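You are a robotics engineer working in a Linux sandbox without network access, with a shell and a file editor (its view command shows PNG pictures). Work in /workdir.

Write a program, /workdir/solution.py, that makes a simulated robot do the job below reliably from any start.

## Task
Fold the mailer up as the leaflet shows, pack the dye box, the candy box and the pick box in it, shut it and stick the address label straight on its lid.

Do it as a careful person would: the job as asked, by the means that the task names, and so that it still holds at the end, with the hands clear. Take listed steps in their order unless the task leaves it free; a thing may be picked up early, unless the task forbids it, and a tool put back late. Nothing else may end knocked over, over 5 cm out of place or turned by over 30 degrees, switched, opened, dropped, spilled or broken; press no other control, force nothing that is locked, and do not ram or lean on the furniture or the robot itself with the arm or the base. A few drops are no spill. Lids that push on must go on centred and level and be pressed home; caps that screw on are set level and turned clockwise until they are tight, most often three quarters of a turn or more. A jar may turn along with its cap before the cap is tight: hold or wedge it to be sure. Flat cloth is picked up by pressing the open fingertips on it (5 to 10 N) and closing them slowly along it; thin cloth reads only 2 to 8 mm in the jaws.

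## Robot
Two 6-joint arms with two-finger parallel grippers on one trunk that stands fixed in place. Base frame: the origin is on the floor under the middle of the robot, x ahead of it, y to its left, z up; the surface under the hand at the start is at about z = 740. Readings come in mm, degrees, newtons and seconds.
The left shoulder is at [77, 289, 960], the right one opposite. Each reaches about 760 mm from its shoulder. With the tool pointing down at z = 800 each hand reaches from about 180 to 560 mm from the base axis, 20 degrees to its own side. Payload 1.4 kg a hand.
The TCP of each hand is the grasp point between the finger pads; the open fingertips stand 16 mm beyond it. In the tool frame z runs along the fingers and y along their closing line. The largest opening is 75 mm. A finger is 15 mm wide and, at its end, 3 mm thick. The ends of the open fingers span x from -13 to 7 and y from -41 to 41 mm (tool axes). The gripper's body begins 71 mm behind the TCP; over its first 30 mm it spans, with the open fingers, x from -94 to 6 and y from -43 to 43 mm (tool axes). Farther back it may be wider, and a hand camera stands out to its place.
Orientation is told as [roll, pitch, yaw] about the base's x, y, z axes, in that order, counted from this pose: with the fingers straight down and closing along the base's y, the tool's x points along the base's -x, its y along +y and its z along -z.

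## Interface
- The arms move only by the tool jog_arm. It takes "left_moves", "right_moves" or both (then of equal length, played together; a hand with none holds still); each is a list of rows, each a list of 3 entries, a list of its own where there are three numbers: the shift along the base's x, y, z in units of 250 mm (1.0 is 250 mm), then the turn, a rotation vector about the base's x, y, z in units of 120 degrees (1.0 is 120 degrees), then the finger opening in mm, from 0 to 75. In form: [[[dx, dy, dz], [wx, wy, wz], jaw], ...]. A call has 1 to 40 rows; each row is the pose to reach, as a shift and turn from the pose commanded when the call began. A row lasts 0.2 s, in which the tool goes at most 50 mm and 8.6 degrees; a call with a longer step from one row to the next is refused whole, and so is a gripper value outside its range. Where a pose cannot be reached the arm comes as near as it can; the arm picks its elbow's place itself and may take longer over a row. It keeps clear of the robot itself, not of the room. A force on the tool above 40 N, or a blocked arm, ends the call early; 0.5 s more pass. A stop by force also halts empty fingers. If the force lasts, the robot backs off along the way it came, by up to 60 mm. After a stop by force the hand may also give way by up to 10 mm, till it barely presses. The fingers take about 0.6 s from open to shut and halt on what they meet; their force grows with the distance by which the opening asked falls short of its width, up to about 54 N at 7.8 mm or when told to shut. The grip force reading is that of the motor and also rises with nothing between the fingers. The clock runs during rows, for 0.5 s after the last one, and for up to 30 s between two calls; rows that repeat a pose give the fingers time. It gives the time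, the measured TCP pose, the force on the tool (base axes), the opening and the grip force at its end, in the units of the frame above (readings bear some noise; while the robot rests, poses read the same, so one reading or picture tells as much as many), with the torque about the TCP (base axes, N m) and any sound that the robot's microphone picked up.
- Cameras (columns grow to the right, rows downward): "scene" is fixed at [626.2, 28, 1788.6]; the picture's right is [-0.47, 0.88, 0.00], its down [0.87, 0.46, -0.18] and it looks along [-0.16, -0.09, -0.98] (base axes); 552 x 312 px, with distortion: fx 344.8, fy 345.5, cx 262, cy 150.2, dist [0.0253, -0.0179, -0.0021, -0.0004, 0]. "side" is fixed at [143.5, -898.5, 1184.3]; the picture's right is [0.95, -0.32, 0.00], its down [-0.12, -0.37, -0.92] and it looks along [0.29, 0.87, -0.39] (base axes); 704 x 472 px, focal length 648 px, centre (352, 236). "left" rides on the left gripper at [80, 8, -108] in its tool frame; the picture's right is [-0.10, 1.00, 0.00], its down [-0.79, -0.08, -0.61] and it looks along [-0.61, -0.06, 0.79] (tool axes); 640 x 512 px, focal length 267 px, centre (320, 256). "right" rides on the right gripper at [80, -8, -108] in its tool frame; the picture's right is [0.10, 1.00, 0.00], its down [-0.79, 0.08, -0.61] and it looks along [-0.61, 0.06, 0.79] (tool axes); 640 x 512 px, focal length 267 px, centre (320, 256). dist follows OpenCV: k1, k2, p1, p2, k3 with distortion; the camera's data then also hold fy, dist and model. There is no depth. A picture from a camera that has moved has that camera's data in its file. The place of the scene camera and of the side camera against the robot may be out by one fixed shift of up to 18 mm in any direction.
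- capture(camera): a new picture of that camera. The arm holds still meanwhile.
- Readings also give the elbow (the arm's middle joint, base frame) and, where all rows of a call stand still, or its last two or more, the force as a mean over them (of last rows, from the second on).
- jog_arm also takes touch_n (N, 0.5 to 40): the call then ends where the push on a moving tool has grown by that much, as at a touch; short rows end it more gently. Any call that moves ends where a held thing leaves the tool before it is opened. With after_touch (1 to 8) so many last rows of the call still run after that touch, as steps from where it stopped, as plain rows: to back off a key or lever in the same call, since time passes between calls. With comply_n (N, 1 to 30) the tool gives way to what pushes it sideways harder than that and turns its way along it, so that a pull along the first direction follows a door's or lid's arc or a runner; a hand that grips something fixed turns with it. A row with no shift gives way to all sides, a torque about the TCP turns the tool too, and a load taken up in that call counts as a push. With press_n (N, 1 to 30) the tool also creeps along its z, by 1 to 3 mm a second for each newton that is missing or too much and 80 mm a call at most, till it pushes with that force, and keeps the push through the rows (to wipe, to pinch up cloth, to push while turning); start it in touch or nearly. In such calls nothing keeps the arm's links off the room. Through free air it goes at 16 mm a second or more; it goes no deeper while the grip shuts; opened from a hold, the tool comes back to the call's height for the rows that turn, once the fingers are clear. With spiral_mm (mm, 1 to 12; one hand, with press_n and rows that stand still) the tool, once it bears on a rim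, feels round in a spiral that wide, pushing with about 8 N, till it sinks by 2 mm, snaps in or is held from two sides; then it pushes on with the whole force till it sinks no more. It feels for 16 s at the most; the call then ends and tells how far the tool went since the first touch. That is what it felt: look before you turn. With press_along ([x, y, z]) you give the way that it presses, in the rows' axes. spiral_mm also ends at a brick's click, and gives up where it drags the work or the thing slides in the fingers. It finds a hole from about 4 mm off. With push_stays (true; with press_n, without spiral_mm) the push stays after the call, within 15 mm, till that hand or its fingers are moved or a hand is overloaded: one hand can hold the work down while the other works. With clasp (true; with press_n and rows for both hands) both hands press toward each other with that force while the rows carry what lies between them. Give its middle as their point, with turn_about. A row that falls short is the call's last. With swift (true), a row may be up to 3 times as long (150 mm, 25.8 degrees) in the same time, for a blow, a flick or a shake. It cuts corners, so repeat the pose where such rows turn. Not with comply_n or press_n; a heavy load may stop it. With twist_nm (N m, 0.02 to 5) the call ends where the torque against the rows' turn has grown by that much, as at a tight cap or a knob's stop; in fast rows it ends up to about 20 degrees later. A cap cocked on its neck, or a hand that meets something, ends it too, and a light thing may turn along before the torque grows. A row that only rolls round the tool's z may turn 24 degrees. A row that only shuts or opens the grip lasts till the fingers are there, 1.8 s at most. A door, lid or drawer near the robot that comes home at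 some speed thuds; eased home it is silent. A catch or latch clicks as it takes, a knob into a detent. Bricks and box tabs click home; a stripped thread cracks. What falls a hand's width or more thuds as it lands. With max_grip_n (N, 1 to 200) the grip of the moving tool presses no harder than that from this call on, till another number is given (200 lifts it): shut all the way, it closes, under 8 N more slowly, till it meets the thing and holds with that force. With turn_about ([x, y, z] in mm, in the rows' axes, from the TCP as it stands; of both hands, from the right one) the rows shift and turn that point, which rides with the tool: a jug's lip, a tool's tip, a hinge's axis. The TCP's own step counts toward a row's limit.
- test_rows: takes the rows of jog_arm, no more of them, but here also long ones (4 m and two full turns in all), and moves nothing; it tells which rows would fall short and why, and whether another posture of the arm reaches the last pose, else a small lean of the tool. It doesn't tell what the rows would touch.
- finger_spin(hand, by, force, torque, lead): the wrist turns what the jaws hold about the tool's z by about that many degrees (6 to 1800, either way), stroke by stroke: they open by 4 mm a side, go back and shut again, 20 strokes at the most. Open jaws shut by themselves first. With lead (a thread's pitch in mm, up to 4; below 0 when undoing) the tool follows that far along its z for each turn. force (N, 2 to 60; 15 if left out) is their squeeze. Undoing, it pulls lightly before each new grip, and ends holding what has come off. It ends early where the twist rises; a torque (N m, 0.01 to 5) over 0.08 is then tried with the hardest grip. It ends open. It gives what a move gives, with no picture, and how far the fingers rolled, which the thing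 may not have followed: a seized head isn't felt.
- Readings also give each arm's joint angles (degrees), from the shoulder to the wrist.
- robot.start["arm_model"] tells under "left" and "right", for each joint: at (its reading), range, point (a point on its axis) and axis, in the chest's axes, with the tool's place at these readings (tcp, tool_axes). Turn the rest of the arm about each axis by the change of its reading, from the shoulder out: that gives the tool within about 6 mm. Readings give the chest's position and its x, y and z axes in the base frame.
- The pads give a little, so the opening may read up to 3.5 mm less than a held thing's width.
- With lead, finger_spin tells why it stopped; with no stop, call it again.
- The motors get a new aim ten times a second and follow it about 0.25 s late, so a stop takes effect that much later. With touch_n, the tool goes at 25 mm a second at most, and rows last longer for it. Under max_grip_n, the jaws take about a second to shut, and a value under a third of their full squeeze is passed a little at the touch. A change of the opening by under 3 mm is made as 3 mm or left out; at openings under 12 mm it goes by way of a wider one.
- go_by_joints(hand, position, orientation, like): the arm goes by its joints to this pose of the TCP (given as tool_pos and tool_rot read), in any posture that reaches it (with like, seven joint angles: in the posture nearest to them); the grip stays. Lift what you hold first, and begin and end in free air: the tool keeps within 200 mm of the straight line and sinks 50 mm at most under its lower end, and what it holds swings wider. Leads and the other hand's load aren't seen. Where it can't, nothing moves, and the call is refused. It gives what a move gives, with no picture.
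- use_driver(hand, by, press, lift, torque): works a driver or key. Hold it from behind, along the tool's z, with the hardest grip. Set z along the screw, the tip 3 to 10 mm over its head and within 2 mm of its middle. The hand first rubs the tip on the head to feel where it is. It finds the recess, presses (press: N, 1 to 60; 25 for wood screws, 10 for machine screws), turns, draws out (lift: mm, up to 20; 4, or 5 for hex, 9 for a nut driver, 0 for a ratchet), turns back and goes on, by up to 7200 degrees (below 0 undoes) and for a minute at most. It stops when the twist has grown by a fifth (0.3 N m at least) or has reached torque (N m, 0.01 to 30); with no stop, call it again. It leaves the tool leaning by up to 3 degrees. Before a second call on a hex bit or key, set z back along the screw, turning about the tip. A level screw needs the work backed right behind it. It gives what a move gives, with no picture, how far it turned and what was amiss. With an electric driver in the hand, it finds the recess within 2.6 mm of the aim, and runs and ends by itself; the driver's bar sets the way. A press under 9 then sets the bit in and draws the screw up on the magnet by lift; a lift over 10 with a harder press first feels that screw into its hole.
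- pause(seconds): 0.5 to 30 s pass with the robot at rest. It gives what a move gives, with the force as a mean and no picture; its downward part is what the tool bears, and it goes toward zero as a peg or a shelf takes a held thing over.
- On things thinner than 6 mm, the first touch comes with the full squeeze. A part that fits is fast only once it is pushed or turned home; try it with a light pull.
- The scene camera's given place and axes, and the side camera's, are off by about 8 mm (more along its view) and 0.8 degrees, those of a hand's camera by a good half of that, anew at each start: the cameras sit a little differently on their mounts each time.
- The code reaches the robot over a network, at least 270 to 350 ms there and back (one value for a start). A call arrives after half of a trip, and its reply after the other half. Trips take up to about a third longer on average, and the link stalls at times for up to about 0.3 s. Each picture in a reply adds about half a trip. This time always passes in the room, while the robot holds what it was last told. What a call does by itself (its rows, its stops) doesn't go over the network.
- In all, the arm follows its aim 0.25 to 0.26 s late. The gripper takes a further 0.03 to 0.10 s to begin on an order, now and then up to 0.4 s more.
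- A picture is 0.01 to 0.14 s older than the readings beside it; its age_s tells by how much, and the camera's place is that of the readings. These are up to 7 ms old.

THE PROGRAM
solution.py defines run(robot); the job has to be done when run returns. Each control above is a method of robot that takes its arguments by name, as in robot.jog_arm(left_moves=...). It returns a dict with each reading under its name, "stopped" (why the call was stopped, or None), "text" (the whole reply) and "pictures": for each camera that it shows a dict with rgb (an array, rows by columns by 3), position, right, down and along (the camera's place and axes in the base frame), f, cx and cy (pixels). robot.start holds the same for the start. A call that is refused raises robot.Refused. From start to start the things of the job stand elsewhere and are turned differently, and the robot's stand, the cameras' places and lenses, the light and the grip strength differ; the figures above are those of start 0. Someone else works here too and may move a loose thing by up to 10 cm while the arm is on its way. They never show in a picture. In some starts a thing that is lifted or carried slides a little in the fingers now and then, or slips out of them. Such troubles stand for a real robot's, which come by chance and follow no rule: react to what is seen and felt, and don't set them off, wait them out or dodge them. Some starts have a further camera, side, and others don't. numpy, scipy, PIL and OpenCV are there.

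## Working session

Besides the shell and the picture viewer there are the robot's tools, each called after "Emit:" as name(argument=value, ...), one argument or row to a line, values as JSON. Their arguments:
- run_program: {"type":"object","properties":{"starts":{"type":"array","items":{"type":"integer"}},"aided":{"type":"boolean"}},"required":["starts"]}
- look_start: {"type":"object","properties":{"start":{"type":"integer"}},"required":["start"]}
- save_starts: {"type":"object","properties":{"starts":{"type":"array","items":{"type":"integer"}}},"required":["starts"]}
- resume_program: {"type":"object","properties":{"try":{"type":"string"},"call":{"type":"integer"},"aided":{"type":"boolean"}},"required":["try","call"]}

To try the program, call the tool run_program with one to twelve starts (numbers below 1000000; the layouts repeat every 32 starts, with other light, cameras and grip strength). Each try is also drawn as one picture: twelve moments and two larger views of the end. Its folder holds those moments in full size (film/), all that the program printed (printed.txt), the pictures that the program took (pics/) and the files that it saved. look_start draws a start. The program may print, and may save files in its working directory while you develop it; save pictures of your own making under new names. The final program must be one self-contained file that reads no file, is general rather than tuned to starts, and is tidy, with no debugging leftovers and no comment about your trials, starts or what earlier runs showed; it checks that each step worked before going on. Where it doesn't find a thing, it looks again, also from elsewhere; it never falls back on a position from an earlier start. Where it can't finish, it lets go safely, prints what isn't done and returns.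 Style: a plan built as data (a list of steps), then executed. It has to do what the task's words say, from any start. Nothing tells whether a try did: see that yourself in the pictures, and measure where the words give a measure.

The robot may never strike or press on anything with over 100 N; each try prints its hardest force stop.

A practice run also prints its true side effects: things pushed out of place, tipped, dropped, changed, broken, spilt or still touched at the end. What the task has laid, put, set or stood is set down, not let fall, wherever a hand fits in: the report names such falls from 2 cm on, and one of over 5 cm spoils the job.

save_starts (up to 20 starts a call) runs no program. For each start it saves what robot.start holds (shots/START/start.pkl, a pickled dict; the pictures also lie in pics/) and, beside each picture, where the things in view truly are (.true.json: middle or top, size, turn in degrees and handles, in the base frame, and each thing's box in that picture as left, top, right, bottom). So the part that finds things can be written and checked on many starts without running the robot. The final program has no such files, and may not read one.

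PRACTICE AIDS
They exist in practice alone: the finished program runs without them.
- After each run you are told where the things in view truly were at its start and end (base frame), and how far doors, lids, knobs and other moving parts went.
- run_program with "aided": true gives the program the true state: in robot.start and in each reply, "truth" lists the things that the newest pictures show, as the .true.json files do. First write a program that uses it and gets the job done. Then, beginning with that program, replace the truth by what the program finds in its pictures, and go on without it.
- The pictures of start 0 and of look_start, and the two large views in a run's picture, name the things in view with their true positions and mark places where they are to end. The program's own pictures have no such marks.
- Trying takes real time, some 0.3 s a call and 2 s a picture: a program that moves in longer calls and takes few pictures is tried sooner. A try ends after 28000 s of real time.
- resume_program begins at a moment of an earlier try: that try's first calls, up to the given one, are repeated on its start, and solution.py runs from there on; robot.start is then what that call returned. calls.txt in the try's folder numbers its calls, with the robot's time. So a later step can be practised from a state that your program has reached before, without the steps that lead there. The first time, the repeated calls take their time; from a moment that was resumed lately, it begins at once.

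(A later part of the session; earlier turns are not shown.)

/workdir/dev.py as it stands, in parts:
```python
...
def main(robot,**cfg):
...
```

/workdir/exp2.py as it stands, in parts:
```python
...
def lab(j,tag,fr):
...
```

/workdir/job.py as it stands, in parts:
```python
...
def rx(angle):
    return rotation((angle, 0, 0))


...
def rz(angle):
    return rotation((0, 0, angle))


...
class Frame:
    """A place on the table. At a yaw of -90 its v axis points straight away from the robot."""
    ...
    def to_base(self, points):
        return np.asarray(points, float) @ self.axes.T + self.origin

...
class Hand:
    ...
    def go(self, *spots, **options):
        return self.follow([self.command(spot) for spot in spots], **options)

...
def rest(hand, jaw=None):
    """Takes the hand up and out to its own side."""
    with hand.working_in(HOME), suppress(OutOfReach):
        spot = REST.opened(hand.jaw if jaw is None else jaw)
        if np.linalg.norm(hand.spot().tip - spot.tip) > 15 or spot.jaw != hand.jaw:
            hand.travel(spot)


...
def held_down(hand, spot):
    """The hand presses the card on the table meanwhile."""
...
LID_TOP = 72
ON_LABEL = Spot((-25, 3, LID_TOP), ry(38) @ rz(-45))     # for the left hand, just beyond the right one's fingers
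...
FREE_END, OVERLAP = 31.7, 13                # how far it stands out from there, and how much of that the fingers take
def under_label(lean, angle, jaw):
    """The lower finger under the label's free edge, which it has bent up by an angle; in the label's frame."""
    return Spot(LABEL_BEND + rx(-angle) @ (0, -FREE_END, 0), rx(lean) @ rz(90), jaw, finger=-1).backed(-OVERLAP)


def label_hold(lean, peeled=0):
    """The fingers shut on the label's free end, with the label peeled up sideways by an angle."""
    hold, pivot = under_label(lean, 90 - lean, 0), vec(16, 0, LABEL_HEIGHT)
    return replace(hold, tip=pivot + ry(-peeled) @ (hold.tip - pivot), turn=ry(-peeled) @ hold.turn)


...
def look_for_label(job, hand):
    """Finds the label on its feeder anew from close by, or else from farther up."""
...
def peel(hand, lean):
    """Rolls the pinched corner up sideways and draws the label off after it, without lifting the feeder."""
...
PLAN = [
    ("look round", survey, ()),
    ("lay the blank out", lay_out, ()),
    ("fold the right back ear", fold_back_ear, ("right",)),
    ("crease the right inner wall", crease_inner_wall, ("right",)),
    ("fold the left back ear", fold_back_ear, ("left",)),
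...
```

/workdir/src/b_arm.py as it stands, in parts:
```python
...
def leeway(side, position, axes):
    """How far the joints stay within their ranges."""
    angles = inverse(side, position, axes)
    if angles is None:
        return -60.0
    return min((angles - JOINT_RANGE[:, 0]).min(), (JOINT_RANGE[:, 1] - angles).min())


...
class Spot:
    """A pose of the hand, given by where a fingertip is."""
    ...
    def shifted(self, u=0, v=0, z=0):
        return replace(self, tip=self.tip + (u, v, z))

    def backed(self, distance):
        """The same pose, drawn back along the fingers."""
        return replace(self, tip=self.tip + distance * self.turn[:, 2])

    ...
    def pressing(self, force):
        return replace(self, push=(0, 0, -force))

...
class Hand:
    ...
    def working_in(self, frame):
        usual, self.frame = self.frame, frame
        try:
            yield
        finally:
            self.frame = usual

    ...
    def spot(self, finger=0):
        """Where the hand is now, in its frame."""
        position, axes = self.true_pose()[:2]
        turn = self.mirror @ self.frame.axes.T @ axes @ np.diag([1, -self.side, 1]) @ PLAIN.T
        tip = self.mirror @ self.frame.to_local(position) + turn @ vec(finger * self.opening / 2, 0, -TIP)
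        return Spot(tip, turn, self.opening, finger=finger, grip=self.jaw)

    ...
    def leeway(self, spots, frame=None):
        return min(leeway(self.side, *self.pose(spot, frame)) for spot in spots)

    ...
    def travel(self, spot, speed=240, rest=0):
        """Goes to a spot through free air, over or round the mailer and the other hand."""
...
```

```bash
cd /workdir; cat > exp5.py <<'EOF'
import dev,job,traceback
from dev import *
from exp2 import lab
Z=2.5
FORCED=START>=256;NEW=START%2==0
def on(above,jaw=0,back=0,lean=58):
    return Spot((34,-17-back,Z+above),rx(lean)@rz(90),jaw).backed(FREE_END-OVERLAP)
def take(j):
    hand=j.rig.right;rest(hand.other);look_for_label(j,hand)
    def spots(lean):
        around=under_label(lean,-16,42)
        return [around.shifted(v=-40,z=80),around.shifted(v=-35),around,label_hold(lean,peeled=20)]
    lean=40 if FORCED else max(range(40,76,5),key=lambda lean:min(hand.leeway(spots(lean),j.label)+6*(lean<=60),1)+lean/20)
    above,before,around,_=spots(lean);print('lean',lean,'new',NEW,end=' ')
    with hand.working_in(j.label):
        hand.travel(above);hand.go(before,rest=1);hand.go(around,speed=50,rest=2)
        hand.go(*[under_label(lean,a,42) for a in np.linspace(-16,90-lean,8)],speed=25,rest=1)
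        hand.go(*[under_label(lean,90-lean,jaw) for jaw in np.linspace(42,0,10)],rest=5,max_grip_n=200)
        peel(hand,lean)
    lab(j,'taken',j.label);print()
def test(j):
    left,right=j.rig.hands
    fr=Frame(*j.mailer.to_base((0,max(50,450-j.mailer.x),0))[:2]);left.frame=right.frame=fr
    right.travel(on(150),120);right.go(on(55),speed=60,rest=3);lab(j,'over',fr)
    right.go(on(8),speed=20,rest=2)
    high=right.spot().tip[2]-on(8).tip[2]
    if not (NEW and high>4): right.go(on(1).pressing(2),speed=20,rest=4)
    print(' high %.0f'%high,right.spot().tip.round(),end='');lab(j,'down',fr)
    stiff=NEW and high>4;up=8+high if stiff else 3
    with held_down(left,ON_LABEL.shifted(v=20*stiff,z=Z-LID_TOP).pressing(10)):
        print(' l',left.spot().tip.round(),end='');lab(j,'held',fr)
        right.go(on(up,10),rest=4);lab(j,'open',fr)
        right.go(on(up+12,10,32) if NEW else on(13,10,25),speed=20,rest=2);lab(j,'out',fr)
        right.go(on(40,10,45+8*NEW).shifted(35),speed=80)
    rest(right);lab(j,'end',fr);print()
def run(robot):
    PLAN[1:]=[('take',take,()),('test',test,())]
    dev.main(robot,override=False,attempts=1,cap=700)
EOF
cat > solution.py <<'EOF'
import sys; sys.path.insert(0,'/workdir')
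import exp5
def run(robot): exp5.run(robot)
EOF
python3 -c "import solution"
```

```text
(no output)
```

Emit:
run_program(
  starts=[162,194,147,179,258,275,256,257,260,280,285,287],
  aided=true,
)

```text
start 162: the program ran to its end; ended at 153 s after 82 calls; force stops 0; side effects: none; picture: runs/142_start162/film.png
truly, at the start (base frame, mm): mailer middle [328.0, -88.0, 741.0], turned -100.0 degrees; dye box middle [214.0, 207.0, 748.0], turned -166.0 degrees; mailer inside top [332.0, -88.0, 743.0], turned -100.0 degrees; candy box middle [497.0, 121.0, 748.0], turned -159.0 degrees; pick box middle [346.0, -429.0, 748.0], turned 7.0 degrees; address label middle [457.0, -404.0, 815.0], turned -84.0 degrees; mailer left front ear middle [259.0, 53.0, 741.0], turned to -0.0 degrees (shut 90.0, open 0.0); mailer left outer wall middle [353.0, 49.0, 741.0], turned to -0.0 degrees (shut 90.0, open 0.0); mailer left wall top middle [360.0, 86.0, 741.0], turned to 0.0 degrees (shut 90.0, open 0.0); mailer front wall middle [235.0, -71.0, 741.0], turned to 0.0 degrees (shut 90.0, open 0.0); mailer left inner wall middle [366.0, 123.0, 741.0], turned to 0.0 degrees (shut 90.0, open 0.0); mailer right outer wall middle [303.0, -224.0, 741.0], turned to -0.0 degrees (shut 90.0, open 0.0); mailer right wall top middle [296.0, -262.0, 741.0], turned to 0.0 degrees (shut 90.0, open 0.0); mailer left back ear middle [442.0, 20.0, 741.0], turned to 0.0 degrees (shut 90.0, open 0.0); mailer right inner wall middle [289.0, -299.0, 741.0], turned to 0.0 degrees (shut 90.0, open 0.0); mailer right back ear middle [396.0, -229.0, 741.0], turned to 0.0 degrees (shut 90.0, open 0.0)
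truly, at the end (base frame, mm): mailer middle [330.0, -86.0, 742.0], turned -101.0 degrees; dye box middle [214.0, 207.0, 748.0], turned -166.0 degrees; mailer inside top [334.0, -87.0, 743.0], turned -101.0 degrees; candy box middle [497.0, 121.0, 748.0], turned -159.0 degrees; pick box middle [346.0, -429.0, 748.0], turned 7.0 degrees; address label middle [435.0, -110.0, 744.0], turned -90.0 degrees; fresh egg middle [290.0, 368.0, 772.0], turned -90.0 degrees; fresh egg middle [290.0, 306.0, 772.0], turned -90.0 degrees; fresh egg middle [290.0, 430.0, 772.0], turned -90.0 degrees; fresh egg middle [218.0, 368.0, 772.0], turned -90.0 degrees; fresh egg middle [218.0, 306.0, 772.0], turned -90.0 degrees; cooker lid middle [437.0, 378.0, 778.0], turned -88.0 degrees; mailer right inner wall middle [289.0, -297.0, 742.0], turned to -0.0 degrees (shut 90.0, open 0.0); pulp tray middle [254.0, 368.0, 749.0], turned -90.0 degrees; fresh egg middle [218.0, 430.0, 772.0], turned -90.0 degrees; mailer right wall top middle [296.0, -260.0, 742.0], turned to -0.0 degrees (shut 90.0, open 0.0)
truly, parts that move: mailer left front ear turns from 90 (shut) to 0 (open) degrees: -0 at the start, -0 to -0 on the way, -0 at the end; mailer left outer wall turns from 90 (shut) to 0 (open) degrees: -0 at the start, -0 to -0 on the way, -0 at the end; mailer left wall top turns from 90 (shut) to 0 (open) degrees: 0 at the start, 0 to 0 on the way, 0 at the end; mailer front wall turns from 90 (shut) to 0 (open) degrees: 0 at the start, 0 to 0 on the way, -0 at the end; mailer left inner wall turns from 90 (shut) to 0 (open) degrees: 0 at the start, 0 to 0 on the way, 0 at the end; mailer right outer wall turns from 90 (shut) to 0 (open) degrees: -0 at the start, -0 to -0 on the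 way, 0 at the end; mailer right wall top turns from 90 (shut) to 0 (open) degrees: 0 at the start, 0 to 0 on the way, -0 at the end; mailer left back ear turns from 90 (shut) to 0 (open) degrees: 0 at the start, 0 to 0 on the way, 0 at the end
0:n47 lean 60 new True   taken [-20. -39. 151.] y6 t45 z[114, 188];
1:n58   over [  0. -22.  41.] y6 t47 z[4, 79]; high -1 [ 33. -33.  14.]  down [  1. -13.  12.] y0 t0 z[3, 20]; l [-26.   0.   2.]  held [  1. -13.  12.] y0 t0 z[3, 20];  open [  1. -13.   9.] y0 t0 z[3, 16];  out [  1. -13.   4.] y0 t0 z[3, 6];  end [  1. -13.   4.] y0 t0 z[3, 5];
2:n80 end M 339,-88,-101 d9,-2,0  real 240

start 194: the program ran to its end; ended at 153 s after 81 calls; force stops 0; side effects: none; picture: runs/142_start194/film.png
truly, at the start (base frame, mm): mailer middle [328.0, -88.0, 741.0], turned -100.0 degrees; dye box middle [214.0, 207.0, 748.0], turned -166.0 degrees; mailer inside top [332.0, -88.0, 743.0], turned -100.0 degrees; candy box middle [497.0, 121.0, 748.0], turned -159.0 degrees; pick box middle [346.0, -429.0, 748.0], turned 7.0 degrees; address label middle [457.0, -404.0, 815.0], turned -84.0 degrees; mailer right inner wall middle [289.0, -299.0, 741.0], turned to 0.0 degrees (shut 90.0, open 0.0); label feeder middle [492.0, -401.0, 777.0], turned -84.0 degrees; mailer right wall top middle [296.0, -262.0, 741.0], turned to 0.0 degrees (shut 90.0, open 0.0); mailer right back ear middle [396.0, -229.0, 741.0], turned to 0.0 degrees (shut 90.0, open 0.0); mailer left front ear middle [259.0, 53.0, 741.0], turned to -0.0 degrees (shut 90.0, open 0.0); mailer right outer wall middle [303.0, -224.0, 741.0], turned to -0.0 degrees (shut 90.0, open 0.0); mailer front wall middle [235.0, -71.0, 741.0],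 turned to 0.0 degrees (shut 90.0, open 0.0); mailer left outer wall middle [353.0, 49.0, 741.0], turned to -0.0 degrees (shut 90.0, open 0.0); mailer right lid wing middle [490.0, -238.0, 741.0], turned to 0.0 degrees (shut 90.0, open 0.0); mailer left wall top middle [360.0, 86.0, 741.0], turned to 0.0 degrees (shut 90.0, open 0.0)
truly, at the end (base frame, mm): mailer middle [330.0, -85.0, 742.0], turned -101.0 degrees; dye box middle [214.0, 207.0, 748.0], turned -166.0 degrees; mailer inside top [334.0, -86.0, 743.0], turned -101.0 degrees; candy box middle [497.0, 121.0, 748.0], turned -159.0 degrees; pick box middle [346.0, -429.0, 748.0], turned 7.0 degrees; address label middle [435.0, -110.0, 743.0], turned -90.0 degrees; fresh egg middle [290.0, 368.0, 772.0], turned -90.0 degrees; fresh egg middle [290.0, 306.0, 772.0], turned -90.0 degrees; fresh egg middle [290.0, 430.0, 772.0], turned -90.0 degrees; fresh egg middle [218.0, 368.0, 772.0], turned -90.0 degrees; fresh egg middle [218.0, 306.0, 772.0], turned -90.0 degrees; cooker lid middle [437.0, 378.0, 778.0], turned -88.0 degrees; pulp tray middle [254.0, 368.0, 749.0], turned -90.0 degrees; mailer right inner wall middle [291.0, -296.0, 742.0], turned to -0.0 degrees (shut 90.0, open 0.0); fresh egg middle [218.0, 430.0, 772.0], turned -90.0 degrees; mailer right wall top middle [298.0, -259.0, 742.0], turned to -0.0 degrees (shut 90.0, open 0.0)
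truly, parts that move: mailer right inner wall turns from 90 (shut) to 0 (open) degrees: 0 at the start, 0 to 0 on the way, -0 at the end; mailer right wall top turns from 90 (shut) to 0 (open) degrees: 0 at the start, 0 to 0 on the way, -0 at the end; mailer right back ear turns from 90 (shut) to 0 (open) degrees: 0 at the start, 0 to 0 on the way, 0 at the end; mailer left front ear turns from 90 (shut) to 0 (open) degrees: -0 at the start, -0 to -0 on the way, -0 at the end; mailer right outer wall turns from 90 (shut) to 0 (open) degrees: -0 at the start, -0 to -0 on the way, 0 at the end; mailer front wall turns from 90 (shut) to 0 (open) degrees: 0 at the start, 0 to 0 on the way, -0 at the end; mailer left outer wall turns from 90 (shut) to 0 (open) degrees: -0 at the start, -0 to -0 on the way, -0 at the end; mailer right lid wing turns from 90 (shut) to 0 (open) degrees: 0 at the start, 0 to 0 on the way, 0 at the end
0:n47 lean 60 new True   taken [-19. -39. 150.] y4 t45 z[112, 187];
1:n58   over [  3. -23.  40.] y5 t47 z[3, 78]; high -1 [ 33. -33.  13.]  down [  2. -13.  12.] y0 t0 z[3, 21]; l [-25.   1.   3.]  held [  3. -13.  12.] y0 t0 z[3, 21];  open [  3. -13.  10.] y0 t0 z[3, 16];  out [  3. -13.   4.] y0 t0 z[3, 6];  end [  2. -13.   3.] y0 t0 z[3, 4];
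2:n79 end M 340,-88,-101 d10,-3,0  real 236

start 147: the program ran to its end; ended at 164 s after 86 calls; force stops 0; side effects: none; picture: runs/142_start147/film.png
truly, at the start (base frame, mm): mailer middle [275.0, -99.0, 741.0], turned -71.0 degrees; dye box middle [326.0, 264.0, 748.0], turned 16.0 degrees; mailer inside top [279.0, -98.0, 743.0], turned -71.0 degrees; candy box middle [488.0, 242.0, 748.0], turned -106.0 degrees; pick box middle [222.0, -395.0, 748.0], turned -68.0 degrees; address label middle [420.0, -352.0, 815.0], turned -98.0 degrees; mailer right wall top middle [333.0, -267.0, 741.0], turned to 0.0 degrees (shut 90.0, open 0.0); mailer right outer wall middle [321.0, -230.0, 741.0], turned to -0.0 degrees (shut 90.0, open 0.0); mailer right inner wall middle [345.0, -302.0, 741.0], turned to 0.0 degrees (shut 90.0, open 0.0); mailer right back ear middle [404.0, -189.0, 741.0], turned to 0.0 degrees (shut 90.0, open 0.0); label feeder middle [455.0, -357.0, 777.0], turned -98.0 degrees; mailer right front ear middle [229.0, -249.0, 741.0], turned to -0.0 degrees (shut 90.0, open 0.0); mailer left wall top middle [218.0, 68.0, 741.0], turned to 0.0 degrees (shut 90.0, open 0.0); mailer left outer wall middle [230.0, 31.0, 741.0], turned to -0.0 degrees (shut 90.0, open 0.0); mailer right lid wing middle [490.0, -150.0, 741.0], turned to 0.0 degrees (shut 90.0, open 0.0); mailer left back ear middle [322.0, 50.0, 741.0], turned to 0.0 degrees (shut 90.0, open 0.0)
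truly, at the end (base frame, mm): mailer middle [277.0, -98.0, 742.0], turned -71.0 degrees; dye box middle [326.0, 264.0, 748.0], turned 16.0 degrees; mailer inside top [280.0, -96.0, 743.0], turned -71.0 degrees; candy box middle [488.0, 242.0, 748.0], turned -106.0 degrees; pick box middle [222.0, -395.0, 748.0], turned -68.0 degrees; address label middle [433.0, -47.0, 743.0], turned -90.0 degrees; fresh egg middle [290.0, 356.0, 772.0], turned -90.0 degrees; fresh egg middle [290.0, 418.0, 772.0], turned -90.0 degrees; fresh egg middle [218.0, 356.0, 772.0], turned -90.0 degrees; mailer right inner wall middle [346.0, -301.0, 742.0], turned to 0.0 degrees (shut 90.0, open 0.0); label feeder middle [455.0, -357.0, 777.0], turned -98.0 degrees; fresh egg middle [218.0, 418.0, 772.0], turned -90.0 degrees; mailer right wall top middle [334.0, -265.0, 742.0], turned to -0.0 degrees (shut 90.0, open 0.0); cooker lid middle [437.0, 428.0, 778.0], turned -88.0 degrees; pulp tray middle [254.0, 418.0, 749.0], turned -90.0 degrees; fresh egg middle [290.0, 480.0, 772.0], turned -90.0 degrees
truly, parts that move: mailer right wall top turns from 90 (shut) to 0 (open) degrees: 0 at the start, 0 to 0 on the way, -0 at the end; mailer right outer wall turns from 90 (shut) to 0 (open) degrees: -0 at the start, -0 to -0 on the way, -0 at the end; mailer right inner wall turns from 90 (shut) to 0 (open) degrees: 0 at the start, 0 to 0 on the way, 0 at the end; mailer right back ear turns from 90 (shut) to 0 (open) degrees: 0 at the start, 0 to 0 on the way, 0 at the end; mailer right front ear turns from 90 (shut) to 0 (open) degrees: -0 at the start, -0 to -0 on the way, 0 at the end; mailer left wall top turns from 90 (shut) to 0 (open) degrees: 0 at the start, 0 to 0 on the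 way, 0 at the end; mailer left outer wall turns from 90 (shut) to 0 (open) degrees: -0 at the start, -0 to -0 on the way, -0 at the end; mailer right lid wing turns from 90 (shut) to 0 (open) degrees: 0 at the start, 0 to 0.1 on the way, 0.1 at the end
0:n51 lean 60 new False   taken [-18. -36. 150.] y6 t45 z[113, 187];
1:n62   over [  5. -17.  42.] y5 t48 z[5, 80]; high -0 [ 35. -33.  13.]  down [ 5. -8. 12.] y0 t0 z[3, 21]; l [-25.   2.   3.]  held [ 5. -8. 12.] y0 t0 z[3, 21];  open [ 5. -8. 10.] y0 t0 z[3, 17];  out [ 5. -8.  5.] y0 t0 z[3, 6];  end [ 4. -8.  3.] y0 t0 z[3, 4];
2:n84 end M 283,-98,-71 d6,-0,0  real 254

start 179: the program ran to its end; ended at 155 s after 84 calls; force stops 0; side effects: none; picture: runs/142_start179/film.png
truly, at the start (base frame, mm): mailer middle [275.0, -99.0, 741.0], turned -71.0 degrees; dye box middle [326.0, 264.0, 748.0], turned 16.0 degrees; mailer inside top [279.0, -98.0, 743.0], turned -71.0 degrees; candy box middle [488.0, 242.0, 748.0], turned -106.0 degrees; pick box middle [222.0, -395.0, 748.0], turned -68.0 degrees; address label middle [420.0, -352.0, 815.0], turned -98.0 degrees; mailer left outer wall middle [230.0, 31.0, 741.0], turned to -0.0 degrees (shut 90.0, open 0.0); label feeder middle [455.0, -357.0, 777.0], turned -98.0 degrees; mailer right wall top middle [333.0, -267.0, 741.0], turned to 0.0 degrees (shut 90.0, open 0.0); mailer right inner wall middle [345.0, -302.0, 741.0], turned to 0.0 degrees (shut 90.0, open 0.0); mailer left back ear middle [322.0, 50.0, 741.0], turned to 0.0 degrees (shut 90.0, open 0.0); mailer left wall top middle [218.0, 68.0, 741.0], turned to 0.0 degrees (shut 90.0, open 0.0); mailer right outer wall middle [321.0, -230.0, 741.0], turned to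 -0.0 degrees (shut 90.0, open 0.0); mailer right back ear middle [404.0, -189.0, 741.0], turned to 0.0 degrees (shut 90.0, open 0.0); mailer left inner wall middle [205.0, 103.0, 741.0], turned to 0.0 degrees (shut 90.0, open 0.0); mailer left front ear middle [147.0, -10.0, 741.0], turned to -0.0 degrees (shut 90.0, open 0.0)
truly, at the end (base frame, mm): mailer middle [275.0, -99.0, 742.0], turned -71.0 degrees; dye box middle [326.0, 264.0, 748.0], turned 16.0 degrees; mailer inside top [279.0, -98.0, 743.0], turned -71.0 degrees; candy box middle [488.0, 242.0, 748.0], turned -106.0 degrees; pick box middle [222.0, -395.0, 748.0], turned -68.0 degrees; address label middle [432.0, -47.0, 744.0], turned -90.0 degrees; fresh egg middle [290.0, 356.0, 772.0], turned -90.0 degrees; fresh egg middle [290.0, 418.0, 772.0], turned -90.0 degrees; fresh egg middle [218.0, 356.0, 772.0], turned -90.0 degrees; mailer right inner wall middle [346.0, -302.0, 742.0], turned to 0.0 degrees (shut 90.0, open 0.0); fresh egg middle [218.0, 418.0, 772.0], turned -90.0 degrees; label feeder middle [455.0, -357.0, 777.0], turned -98.0 degrees; cooker lid middle [437.0, 428.0, 778.0], turned -88.0 degrees; mailer right wall top middle [333.0, -266.0, 742.0], turned to -0.0 degrees (shut 90.0, open 0.0); pulp tray middle [254.0, 418.0, 749.0], turned -90.0 degrees; fresh egg middle [290.0, 480.0, 772.0], turned -90.0 degrees
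truly, parts that move: mailer left outer wall turns from 90 (shut) to 0 (open) degrees: -0 at the start, -0 to -0 on the way, -0 at the end; mailer right wall top turns from 90 (shut) to 0 (open) degrees: 0 at the start, 0 to 0 on the way, -0 at the end; mailer right inner wall turns from 90 (shut) to 0 (open) degrees: 0 at the start, 0 to 0 on the way, 0 at the end; mailer left back ear turns from 90 (shut) to 0 (open) degrees: 0 at the start, 0 to 0 on the way, 0 at the end; mailer left wall top turns from 90 (shut) to 0 (open) degrees: 0 at the start, 0 to 0 on the way, 0 at the end; mailer right outer wall turns from 90 (shut) to 0 (open) degrees: -0 at the start, -0 to -0 on the way, 0 at the end; mailer right back ear turns from 90 (shut) to 0 (open) degrees: 0 at the start, 0 to 0 on the way, 0 at the end; mailer left inner wall turns from 90 (shut) to 0 (open) degrees: 0 at the start, 0 to 0 on the way, 0 at the end
0:n51 lean 60 new False   taken [-16. -37. 151.] y5 t46 z[113, 189];
1:n62   over [  5. -17.  42.] y5 t48 z[4, 80]; high -0 [ 34. -34.  12.]  down [ 5. -9. 12.] y0 t0 z[3, 21]; l [-25.   1.   4.]  held [ 5. -9. 12.] y0 t0 z[3, 21];  open [ 5. -9. 10.] y0 t0 z[3, 18];  out [ 5. -9.  4.] y0 t0 z[3, 6];  end [ 5. -9.  4.] y0 t0 z[3, 5];
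2:n82 end M 282,-97,-71 d7,2,0  real 241

start 258: the program ran to its end; ended at 152 s after 81 calls; force stops 0; side effects: none; picture: runs/142_start258/film.png
truly, at the start (base frame, mm): mailer middle [328.0, -88.0, 741.0], turned -100.0 degrees; dye box middle [214.0, 207.0, 748.0], turned -166.0 degrees; mailer inside top [332.0, -88.0, 743.0], turned -100.0 degrees; candy box middle [497.0, 121.0, 748.0], turned -159.0 degrees; pick box middle [346.0, -429.0, 748.0], turned 7.0 degrees; address label middle [457.0, -404.0, 815.0], turned -84.0 degrees; mailer left front ear middle [259.0, 53.0, 741.0], turned to -0.0 degrees (shut 90.0, open 0.0); mailer front wall middle [235.0, -71.0, 741.0], turned to 0.0 degrees (shut 90.0, open 0.0); mailer left outer wall middle [353.0, 49.0, 741.0], turned to -0.0 degrees (shut 90.0, open 0.0); mailer left wall top middle [360.0, 86.0, 741.0], turned to 0.0 degrees (shut 90.0, open 0.0); mailer left inner wall middle [366.0, 123.0, 741.0], turned to 0.0 degrees (shut 90.0, open 0.0); mailer left back ear middle [442.0, 20.0, 741.0], turned to 0.0 degrees (shut 90.0, open 0.0); mailer right wall top middle [296.0, -262.0, 741.0], turned to 0.0 degrees (shut 90.0, open 0.0); mailer right outer wall middle [303.0, -224.0, 741.0], turned to -0.0 degrees (shut 90.0, open 0.0); mailer right inner wall middle [289.0, -299.0, 741.0], turned to 0.0 degrees (shut 90.0, open 0.0); mailer back wall middle [420.0, -105.0, 741.0], turned to -0.0 degrees (shut 90.0, open 0.0)
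truly, at the end (base frame, mm): mailer middle [328.0, -88.0, 742.0], turned -101.0 degrees; dye box middle [214.0, 207.0, 748.0], turned -166.0 degrees; mailer inside top [332.0, -88.0, 743.0], turned -101.0 degrees; candy box middle [497.0, 121.0, 748.0], turned -159.0 degrees; pick box middle [346.0, -429.0, 748.0], turned 7.0 degrees; address label middle [433.0, -111.0, 744.0], turned -90.0 degrees; fresh egg middle [290.0, 368.0, 772.0], turned -90.0 degrees; fresh egg middle [290.0, 306.0, 772.0], turned -90.0 degrees; fresh egg middle [290.0, 430.0, 772.0], turned -90.0 degrees; fresh egg middle [218.0, 368.0, 772.0], turned -90.0 degrees; fresh egg middle [218.0, 306.0, 772.0], turned -90.0 degrees; cooker lid middle [437.0, 378.0, 778.0], turned -88.0 degrees; pulp tray middle [254.0, 368.0, 749.0], turned -90.0 degrees; mailer right inner wall middle [289.0, -299.0, 742.0], turned to -0.0 degrees (shut 90.0, open 0.0); fresh egg middle [218.0, 430.0, 772.0], turned -90.0 degrees; mailer right wall top middle [296.0, -261.0, 742.0], turned to -0.0 degrees (shut 90.0, open 0.0)
truly, parts that move: mailer left front ear turns from 90 (shut) to 0 (open) degrees: -0 at the start, -0 to -0 on the way, -0 at the end; mailer front wall turns from 90 (shut) to 0 (open) degrees: 0 at the start, 0 to 0 on the way, -0 at the end; mailer left outer wall turns from 90 (shut) to 0 (open) degrees: -0 at the start, -0 to -0 on the way, -0 at the end; mailer left wall top turns from 90 (shut) to 0 (open) degrees: 0 at the start, 0 to 0 on the way, 0 at the end; mailer left inner wall turns from 90 (shut) to 0 (open) degrees: 0 at the start, 0 to 0 on the way, 0 at the end; mailer left back ear turns from 90 (shut) to 0 (open) degrees: 0 at the start, 0 to 0 on the way, 0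 at the end; mailer right wall top turns from 90 (shut) to 0 (open) degrees: 0 at the start, 0 to 0 on the way, -0 at the end; mailer right outer wall turns from 90 (shut) to 0 (open) degrees: -0 at the start, -0 to -0 on the way, 0 at the end
0:n49 lean 40 new True   taken [-19. -40. 151.] y4 t52 z[110, 192];
1:n60   over [  3. -21.  43.] y5 t38 z[11, 76]; high -2 [ 35. -34.  12.]  down [  4. -15.  12.] y0 t0 z[3, 21]; l [-25.   1.   5.]  held [  4. -15.  12.] y0 t0 z[3, 21];  open [  4. -15.  11.] y0 t0 z[3, 18];  out [  4. -15.   4.] y0 t0 z[3, 6];  end [  4. -15.   4.] y0 t0 z[3, 4];
2:n79 end M 338,-87,-100 d10,1,1  real 226

start 275: the program ran to its end; ended at 158 s after 85 calls; force stops 0; side effects: none; picture: runs/142_start275/film.png
truly, at the start (base frame, mm): mailer middle [275.0, -99.0, 741.0], turned -71.0 degrees; dye box middle [326.0, 264.0, 748.0], turned 16.0 degrees; mailer inside top [279.0, -98.0, 743.0], turned -71.0 degrees; candy box middle [488.0, 242.0, 748.0], turned -106.0 degrees; pick box middle [222.0, -395.0, 748.0], turned -68.0 degrees; address label middle [420.0, -352.0, 815.0], turned -98.0 degrees; mailer left back ear middle [322.0, 50.0, 741.0], turned to 0.0 degrees (shut 90.0, open 0.0); mailer left lid wing middle [413.0, 73.0, 741.0], turned to 0.0 degrees (shut 90.0, open 0.0); mailer left outer wall middle [230.0, 31.0, 741.0], turned to -0.0 degrees (shut 90.0, open 0.0); mailer left wall top middle [218.0, 68.0, 741.0], turned to 0.0 degrees (shut 90.0, open 0.0); mailer left inner wall middle [205.0, 103.0, 741.0], turned to 0.0 degrees (shut 90.0, open 0.0); mailer back wall middle [364.0, -69.0, 741.0], turned to -0.0 degrees (shut 90.0, open 0.0); mailer lid middle [452.0, -39.0, 741.0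], turned to -0.0 degrees (shut 90.0, open 0.0); mailer right outer wall middle [321.0, -230.0, 741.0], turned to -0.0 degrees (shut 90.0, open 0.0); mailer right front ear middle [229.0, -249.0, 741.0], turned to -0.0 degrees (shut 90.0, open 0.0); mailer front wall middle [187.0, -130.0, 741.0], turned to 0.0 degrees (shut 90.0, open 0.0)
truly, at the end (base frame, mm): mailer middle [276.0, -99.0, 742.0], turned -71.0 degrees; dye box middle [326.0, 264.0, 748.0], turned 16.0 degrees; mailer inside top [280.0, -97.0, 743.0], turned -71.0 degrees; candy box middle [488.0, 242.0, 748.0], turned -106.0 degrees; pick box middle [222.0, -395.0, 748.0], turned -68.0 degrees; address label middle [431.0, -45.0, 743.0], turned -90.0 degrees; fresh egg middle [290.0, 356.0, 772.0], turned -90.0 degrees; fresh egg middle [290.0, 418.0, 772.0], turned -90.0 degrees; fresh egg middle [218.0, 356.0, 772.0], turned -90.0 degrees; mailer right inner wall middle [346.0, -302.0, 742.0], turned to 0.0 degrees (shut 90.0, open 0.0); label feeder middle [455.0, -357.0, 777.0], turned -99.0 degrees; fresh egg middle [218.0, 418.0, 772.0], turned -90.0 degrees; mailer right wall top middle [333.0, -266.0, 742.0], turned to -0.0 degrees (shut 90.0, open 0.0); cooker lid middle [437.0, 428.0, 778.0], turned -88.0 degrees; pulp tray middle [254.0, 418.0, 749.0], turned -90.0 degrees; fresh egg middle [290.0, 480.0, 772.0], turned -90.0 degrees
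truly, parts that move: mailer left back ear turns from 90 (shut) to 0 (open) degrees: 0 at the start, 0 to 0 on the way, 0 at the end; mailer left lid wing turns from 90 (shut) to 0 (open) degrees: 0 at the start, 0 to 0 on the way, 0 at the end; mailer left outer wall turns from 90 (shut) to 0 (open) degrees: -0 at the start, -0 to -0 on the way, -0 at the end; mailer left wall top turns from 90 (shut) to 0 (open) degrees: 0 at the start, 0 to 0 on the way, 0 at the end; mailer left inner wall turns from 90 (shut) to 0 (open) degrees: 0 at the start, 0 to 0 on the way, 0 at the end; mailer back wall turns from 90 (shut) to 0 (open) degrees: -0 at the start, -0 to -0 on the way, -0 at the end; mailer lid turns from 90 (shut) to 0 (open) degrees: -0 at the start, -0 to -0 on the way, 0 at the end; mailer right outer wall turns from 90 (shut) to 0 (open) degrees: -0 at the start, -0 to -0 on the way, 0 at the end
0:n51 lean 40 new False   taken [-20. -39. 150.] y4 t61 z[106, 193];
1:n62   over [  2. -18.  43.] y5 t47 z[6, 81]; high 0 [ 34. -34.  12.]  down [  3. -10.  12.] y0 t0 z[3, 21]; l [-24.   1.   3.]  held [  2. -10.  12.] y0 t0 z[3, 21];  open [  2. -10.  10.] y0 t0 z[3, 17];  out [  2. -10.   4.] y0 t0 z[3, 6];  end [  2. -10.   3.] y0 t0 z[3, 4];
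2:n83 end M 282,-99,-71 d6,0,0  real 235

start 256: the program ran to its end; ended at 162 s after 81 calls; force stops 0; side effects: none; picture: runs/142_start256/film.png
truly, at the start (base frame, mm): mailer middle [522.0, -44.0, 741.0], turned 79.0 degrees; dye box middle [301.0, 245.0, 748.0], turned -142.0 degrees; mailer inside top [518.0, -43.0, 743.0], turned 79.0 degrees; candy box middle [424.0, 231.0, 748.0], turned 67.0 degrees; pick box middle [357.0, -392.0, 748.0], turned 43.0 degrees; address label middle [571.0, -367.0, 815.0], turned -100.0 degrees; mailer right lid wing middle [362.0, 108.0, 741.0], turned to 0.0 degrees (shut 90.0, open 0.0); mailer lid middle [339.0, -8.0, 741.0], turned to -0.0 degrees (shut 90.0, open 0.0); mailer tuck flap middle [252.0, 9.0, 741.0], turned to -0.0 degrees (shut 90.0, open 0.0); mailer right back ear middle [455.0, 98.0, 741.0], turned to 0.0 degrees (shut 90.0, open 0.0); mailer back wall middle [430.0, -26.0, 741.0], turned to -0.0 degrees (shut 90.0, open 0.0); mailer left lid wing middle [316.0, -124.0, 741.0], turned to 0.0 degrees (shut 90.0, open 0.0); mailer left back ear middle [407.0, -150.0, 741.0], turned to 0.0 degrees (shut 90.0, open 0.0); mailer right outer wall middle [549.0, 92.0, 741.0], turned to -0.0 degrees (shut 90.0, open 0.0); fresh egg middle [318.0, 356.0, 772.0], turned -90.0 degrees; mailer right wall top middle [556.0, 129.0, 741.0], turned to 0.0 degrees (shut 90.0, open 0.0)
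truly, at the end (base frame, mm): mailer middle [523.0, -44.0, 742.0], turned 79.0 degrees; dye box middle [301.0, 245.0, 748.0], turned -142.0 degrees; mailer inside top [519.0, -43.0, 743.0], turned 79.0 degrees; candy box middle [424.0, 231.0, 748.0], turned 67.0 degrees; pick box middle [357.0, -392.0, 748.0], turned 43.0 degrees; address label middle [467.0, -32.0, 744.0], turned -89.0 degrees; fresh egg middle [318.0, 356.0, 772.0], turned -90.0 degrees; fresh egg middle [390.0, 356.0, 772.0], turned -90.0 degrees; fresh egg middle [318.0, 418.0, 772.0], turned -90.0 degrees; fresh egg middle [390.0, 418.0, 772.0], turned -90.0 degrees; pulp tray middle [354.0, 418.0, 749.0], turned -90.0 degrees; fresh egg middle [318.0, 480.0, 772.0], turned -90.0 degrees; mailer left inner wall middle [481.0, -254.0, 742.0], turned to -0.0 degrees (shut 90.0, open 0.0); cooker lid middle [537.0, 428.0, 778.0], turned -88.0 degrees; water beaker middle [432.0, 538.0, 773.0], turned -90.0 degrees; rack handle middle [307.0, 555.0, 762.0], turned -90.0 degrees
truly, parts that move: mailer right lid wing turns from 90 (shut) to 0 (open) degrees: 0 at the start, 0 to 0 on the way, 0 at the end; mailer lid turns from 90 (shut) to 0 (open) degrees: -0 at the start, -0 to -0 on the way, 0 at the end; mailer tuck flap turns from 90 (shut) to 0 (open) degrees: -0 at the start, -0 to -0 on the way, -0 at the end; mailer right back ear turns from 90 (shut) to 0 (open) degrees: 0 at the start, 0 to 0 on the way, 0 at the end; mailer back wall turns from 90 (shut) to 0 (open) degrees: -0 at the start, -0 to -0 on the way, 0 at the end; mailer left lid wing turns from 90 (shut) to 0 (open) degrees: 0 at the start, 0 to 0 on the way, 0 at the end; mailer left back ear turns from 90 (shut) to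 0 (open) degrees: 0 at the start, 0 to 0 on the way, 0 at the end; mailer right outer wall turns from 90 (shut) to 0 (open) degrees: -0 at the start, -0 to -0 on the way, 0 at the end
0:n47 lean 40 new True   taken [-23. -27. 150.] y6 t60 z[108, 192];
1:n58   over [-1. -8. 43.] y7 t48 z[5, 81]; high -1 [ 34. -34.  12.]  down [-1.  1. 12.] y1 t0 z[3, 21]; l [-23.   0.   2.]  held [-1.  1. 12.] y1 t0 z[3, 21];  open [-1.  1. 10.] y1 t0 z[3, 17];  out [-1.  1.  4.] y1 t0 z[3, 5];  end [-1.  1.  4.] y1 t0 z[3, 5];
2:n79 end M 515,-43,79 d-8,1,-0  real 244

start 257: the program ran to its end; ended at 152 s after 80 calls; force stops 0; side effects: none; picture: runs/142_start257/film.png
truly, at the start (base frame, mm): mailer middle [521.0, -17.0, 741.0], turned 122.0 degrees; dye box middle [288.0, 94.0, 748.0], turned 103.0 degrees; mailer inside top [517.0, -19.0, 743.0], turned 122.0 degrees; candy box middle [382.0, 253.0, 748.0], turned -131.0 degrees; pick box middle [309.0, -342.0, 748.0], turned 108.0 degrees; address label middle [439.0, -350.0, 815.0], turned -115.0 degrees; mailer tuck flap middle [288.0, -164.0, 741.0], turned to -0.0 degrees (shut 90.0, open 0.0); mailer lid middle [363.0, -116.0, 741.0], turned to -0.0 degrees (shut 90.0, open 0.0); mailer right lid wing middle [300.0, -16.0, 741.0], turned to 0.0 degrees (shut 90.0, open 0.0); mailer right back ear middle [375.0, 41.0, 741.0], turned to 0.0 degrees (shut 90.0, open 0.0); mailer right inner wall middle [406.0, 165.0, 741.0], turned to 0.0 degrees (shut 90.0, open 0.0); mailer left lid wing middle [426.0, -216.0, 741.0], turned to 0.0 degrees (shut 90.0, open 0.0); mailer right wall top middle [426.0, 133.0, 741.0], turned to 0.0 degrees (shut 90.0, open 0.0); mailer right outer wall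 middle [447.0, 100.0, 741.0], turned to -0.0 degrees (shut 90.0, open 0.0); mailer back wall middle [441.0, -67.0, 741.0], turned to -0.0 degrees (shut 90.0, open 0.0); fresh egg middle [268.0, 356.0, 772.0], turned -90.0 degrees
truly, at the end (base frame, mm): mailer middle [521.0, -16.0, 742.0], turned 122.0 degrees; dye box middle [288.0, 94.0, 748.0], turned 103.0 degrees; mailer inside top [518.0, -18.0, 743.0], turned 122.0 degrees; candy box middle [382.0, 253.0, 748.0], turned -131.0 degrees; pick box middle [309.0, -342.0, 748.0], turned 108.0 degrees; address label middle [472.0, -40.0, 743.0], turned -84.0 degrees; fresh egg middle [340.0, 356.0, 772.0], turned -90.0 degrees; fresh egg middle [268.0, 356.0, 772.0], turned -90.0 degrees; fresh egg middle [340.0, 418.0, 772.0], turned -90.0 degrees; fresh egg middle [268.0, 418.0, 772.0], turned -90.0 degrees; label feeder middle [471.0, -365.0, 777.0], turned -115.0 degrees; pulp tray middle [304.0, 418.0, 749.0], turned -90.0 degrees; fresh egg middle [340.0, 480.0, 772.0], turned -90.0 degrees; fresh egg middle [268.0, 480.0, 772.0], turned -90.0 degrees; cooker lid middle [487.0, 428.0, 778.0], turned -88.0 degrees; mailer left lid wing middle [427.0, -216.0, 742.0], turned to 0.0 degrees (shut 90.0, open 0.0)
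truly, parts that move: mailer tuck flap turns from 90 (shut) to 0 (open) degrees: -0 at the start, -0 to -0 on the way, -0 at the end; mailer lid turns from 90 (shut) to 0 (open) degrees: -0 at the start, -0 to -0 on the way, 0 at the end; mailer right lid wing turns from 90 (shut) to 0 (open) degrees: 0 at the start, 0 to 0 on the way, 0 at the end; mailer right back ear turns from 90 (shut) to 0 (open) degrees: 0 at the start, 0 to 0 on the way, 0 at the end; mailer right inner wall turns from 90 (shut) to 0 (open) degrees: 0 at the start, 0 to 0 on the way, 0 at the end; mailer left lid wing turns from 90 (shut) to 0 (open) degrees: 0 at the start, 0 to 0 on the way, 0 at the end; mailer right wall top turns from 90 (shut) to 0 (open) degrees: 0 at the start, 0 to 0 on the way, 0 at the end; mailer right outer wall turns from 90 (shut) to 0 (open) degrees: -0 at the start, -0 to -0 on the way, 0 at the end
0:n45 lean 40 new False   taken [-29. -13. 183.] y8 t37 z[153, 212];
1:n56   over [ 0. -6. 76.] y10 t53 z[37, 115]; high -2 [ 34. -35.  13.]  down [  0. -10.  32.] y10 t52 z[3, 60]; l [-25.   0.   2.]  held [-3.  2. 15.] y6 t12 z[3, 27];  open [-3.  2. 12.] y6 t7 z[3, 20];  out [-3.  2.  6.] y6 t7 z[3, 9];  end [-4.  2.  3.] y6 t0 z[3, 4];
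2:n78 end M 512,-17,122 d-9,-1,-0  real 240

start 260: the program ran to its end; ended at 159 s after 83 calls; force stops 0; side effects: none; picture: runs/142_start260/film.png
truly, at the start (base frame, mm): mailer middle [340.0, -74.0, 741.0], turned -57.0 degrees; dye box middle [239.0, 252.0, 748.0], turned -1.0 degrees; mailer inside top [343.0, -72.0, 743.0], turned -57.0 degrees; candy box middle [354.0, 263.0, 748.0], turned 7.0 degrees; pick box middle [340.0, -382.0, 748.0], turned 66.0 degrees; address label middle [516.0, -380.0, 815.0], turned -90.0 degrees; mailer right front ear middle [330.0, -231.0, 741.0], turned to -0.0 degrees (shut 90.0, open 0.0); mailer right outer wall middle [414.0, -191.0, 741.0], turned to -0.0 degrees (shut 90.0, open 0.0); mailer right wall top middle [435.0, -223.0, 741.0], turned to 0.0 degrees (shut 90.0, open 0.0); mailer left outer wall middle [265.0, 42.0, 741.0], turned to -0.0 degrees (shut 90.0, open 0.0); mailer front wall middle [261.0, -125.0, 741.0], turned to 0.0 degrees (shut 90.0, open 0.0); mailer left wall top middle [244.0, 75.0, 741.0], turned to 0.0 degrees (shut 90.0, open 0.0); mailer left inner wall middle [224.0, 106.0, 741.0], turned to 0.0 degrees (shut 90.0, open 0.0); mailer right inner wall middle [455.0, -255.0, 741.0], turned to 0.0 degrees (shut 90.0, open 0.0); mailer left back ear middle [350.0, 82.0, 741.0], turned to 0.0 degrees (shut 90.0, open 0.0); mailer right back ear middle [486.0, -131.0, 741.0], turned to 0.0 degrees (shut 90.0, open 0.0)
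truly, at the end (base frame, mm): mailer middle [341.0, -75.0, 742.0], turned -57.0 degrees; dye box middle [239.0, 252.0, 748.0], turned -1.0 degrees; mailer inside top [345.0, -73.0, 743.0], turned -57.0 degrees; candy box middle [354.0, 263.0, 748.0], turned 7.0 degrees; pick box middle [340.0, -382.0, 748.0], turned 66.0 degrees; address label middle [425.0, -14.0, 743.0], turned -82.0 degrees; fresh egg middle [290.0, 356.0, 772.0], turned -90.0 degrees; fresh egg middle [290.0, 418.0, 772.0], turned -90.0 degrees; fresh egg middle [218.0, 356.0, 772.0], turned -90.0 degrees; fresh egg middle [218.0, 418.0, 772.0], turned -90.0 degrees; cooker lid middle [437.0, 428.0, 778.0], turned -88.0 degrees; fresh egg middle [290.0, 480.0, 772.0], turned -90.0 degrees; pulp tray middle [254.0, 418.0, 749.0], turned -90.0 degrees; mailer right front ear middle [331.0, -231.0, 742.0], turned to -0.0 degrees (shut 90.0, open 0.0); fresh egg middle [218.0, 480.0, 772.0], turned -90.0 degrees; mailer right inner wall middle [457.0, -256.0, 742.0], turned to -0.0 degrees (shut 90.0, open 0.0)
truly, parts that move: mailer right front ear turns from 90 (shut) to 0 (open) degrees: -0 at the start, -0 to -0 on the way, -0 at the end; mailer right outer wall turns from 90 (shut) to 0 (open) degrees: -0 at the start, -0 to -0 on the way, 0 at the end; mailer right wall top turns from 90 (shut) to 0 (open) degrees: 0 at the start, 0 to 0 on the way, -0 at the end; mailer left outer wall turns from 90 (shut) to 0 (open) degrees: -0 at the start, -0 to -0 on the way, 0 at the end; mailer front wall turns from 90 (shut) to 0 (open) degrees: 0 at the start, 0 to 0 on the way, -0 at the end; mailer left wall top turns from 90 (shut) to 0 (open) degrees: 0 at the start, 0 to 0 on the way, 0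 at the end; mailer left inner wall turns from 90 (shut) to 0 (open) degrees: 0 at the start, 0 to 0 on the way, 0 at the end; mailer right inner wall turns from 90 (shut) to 0 (open) degrees: 0 at the start, 0 to 0 on the way, -0 at the end
0:n51 lean 40 new True   taken [-25. -28. 183.] y8 t36 z[155, 212];
1:n62   over [ -6. -12.  70.] y9 t32 z[44, 95]; high -1 [ 33. -33.  14.]  down [ -6. -12.  20.] y8 t27 z[3, 37]; l [-25.   3.   5.]  held [ -7. -10.  14.] y8 t5 z[3, 24];  open [ -7. -10.  11.] y8 t3 z[3, 19];  out [ -7. -10.   5.] y8 t3 z[3, 7];  end [-8. -9.  3.] y8 t0 z[3, 4];
2:n81 end M 344,-79,-58 d3,-4,-1  real 265

start 280: the program ran to its end; ended at 156 s after 83 calls; force stops 0; side effects: none; picture: runs/142_start280/film.png
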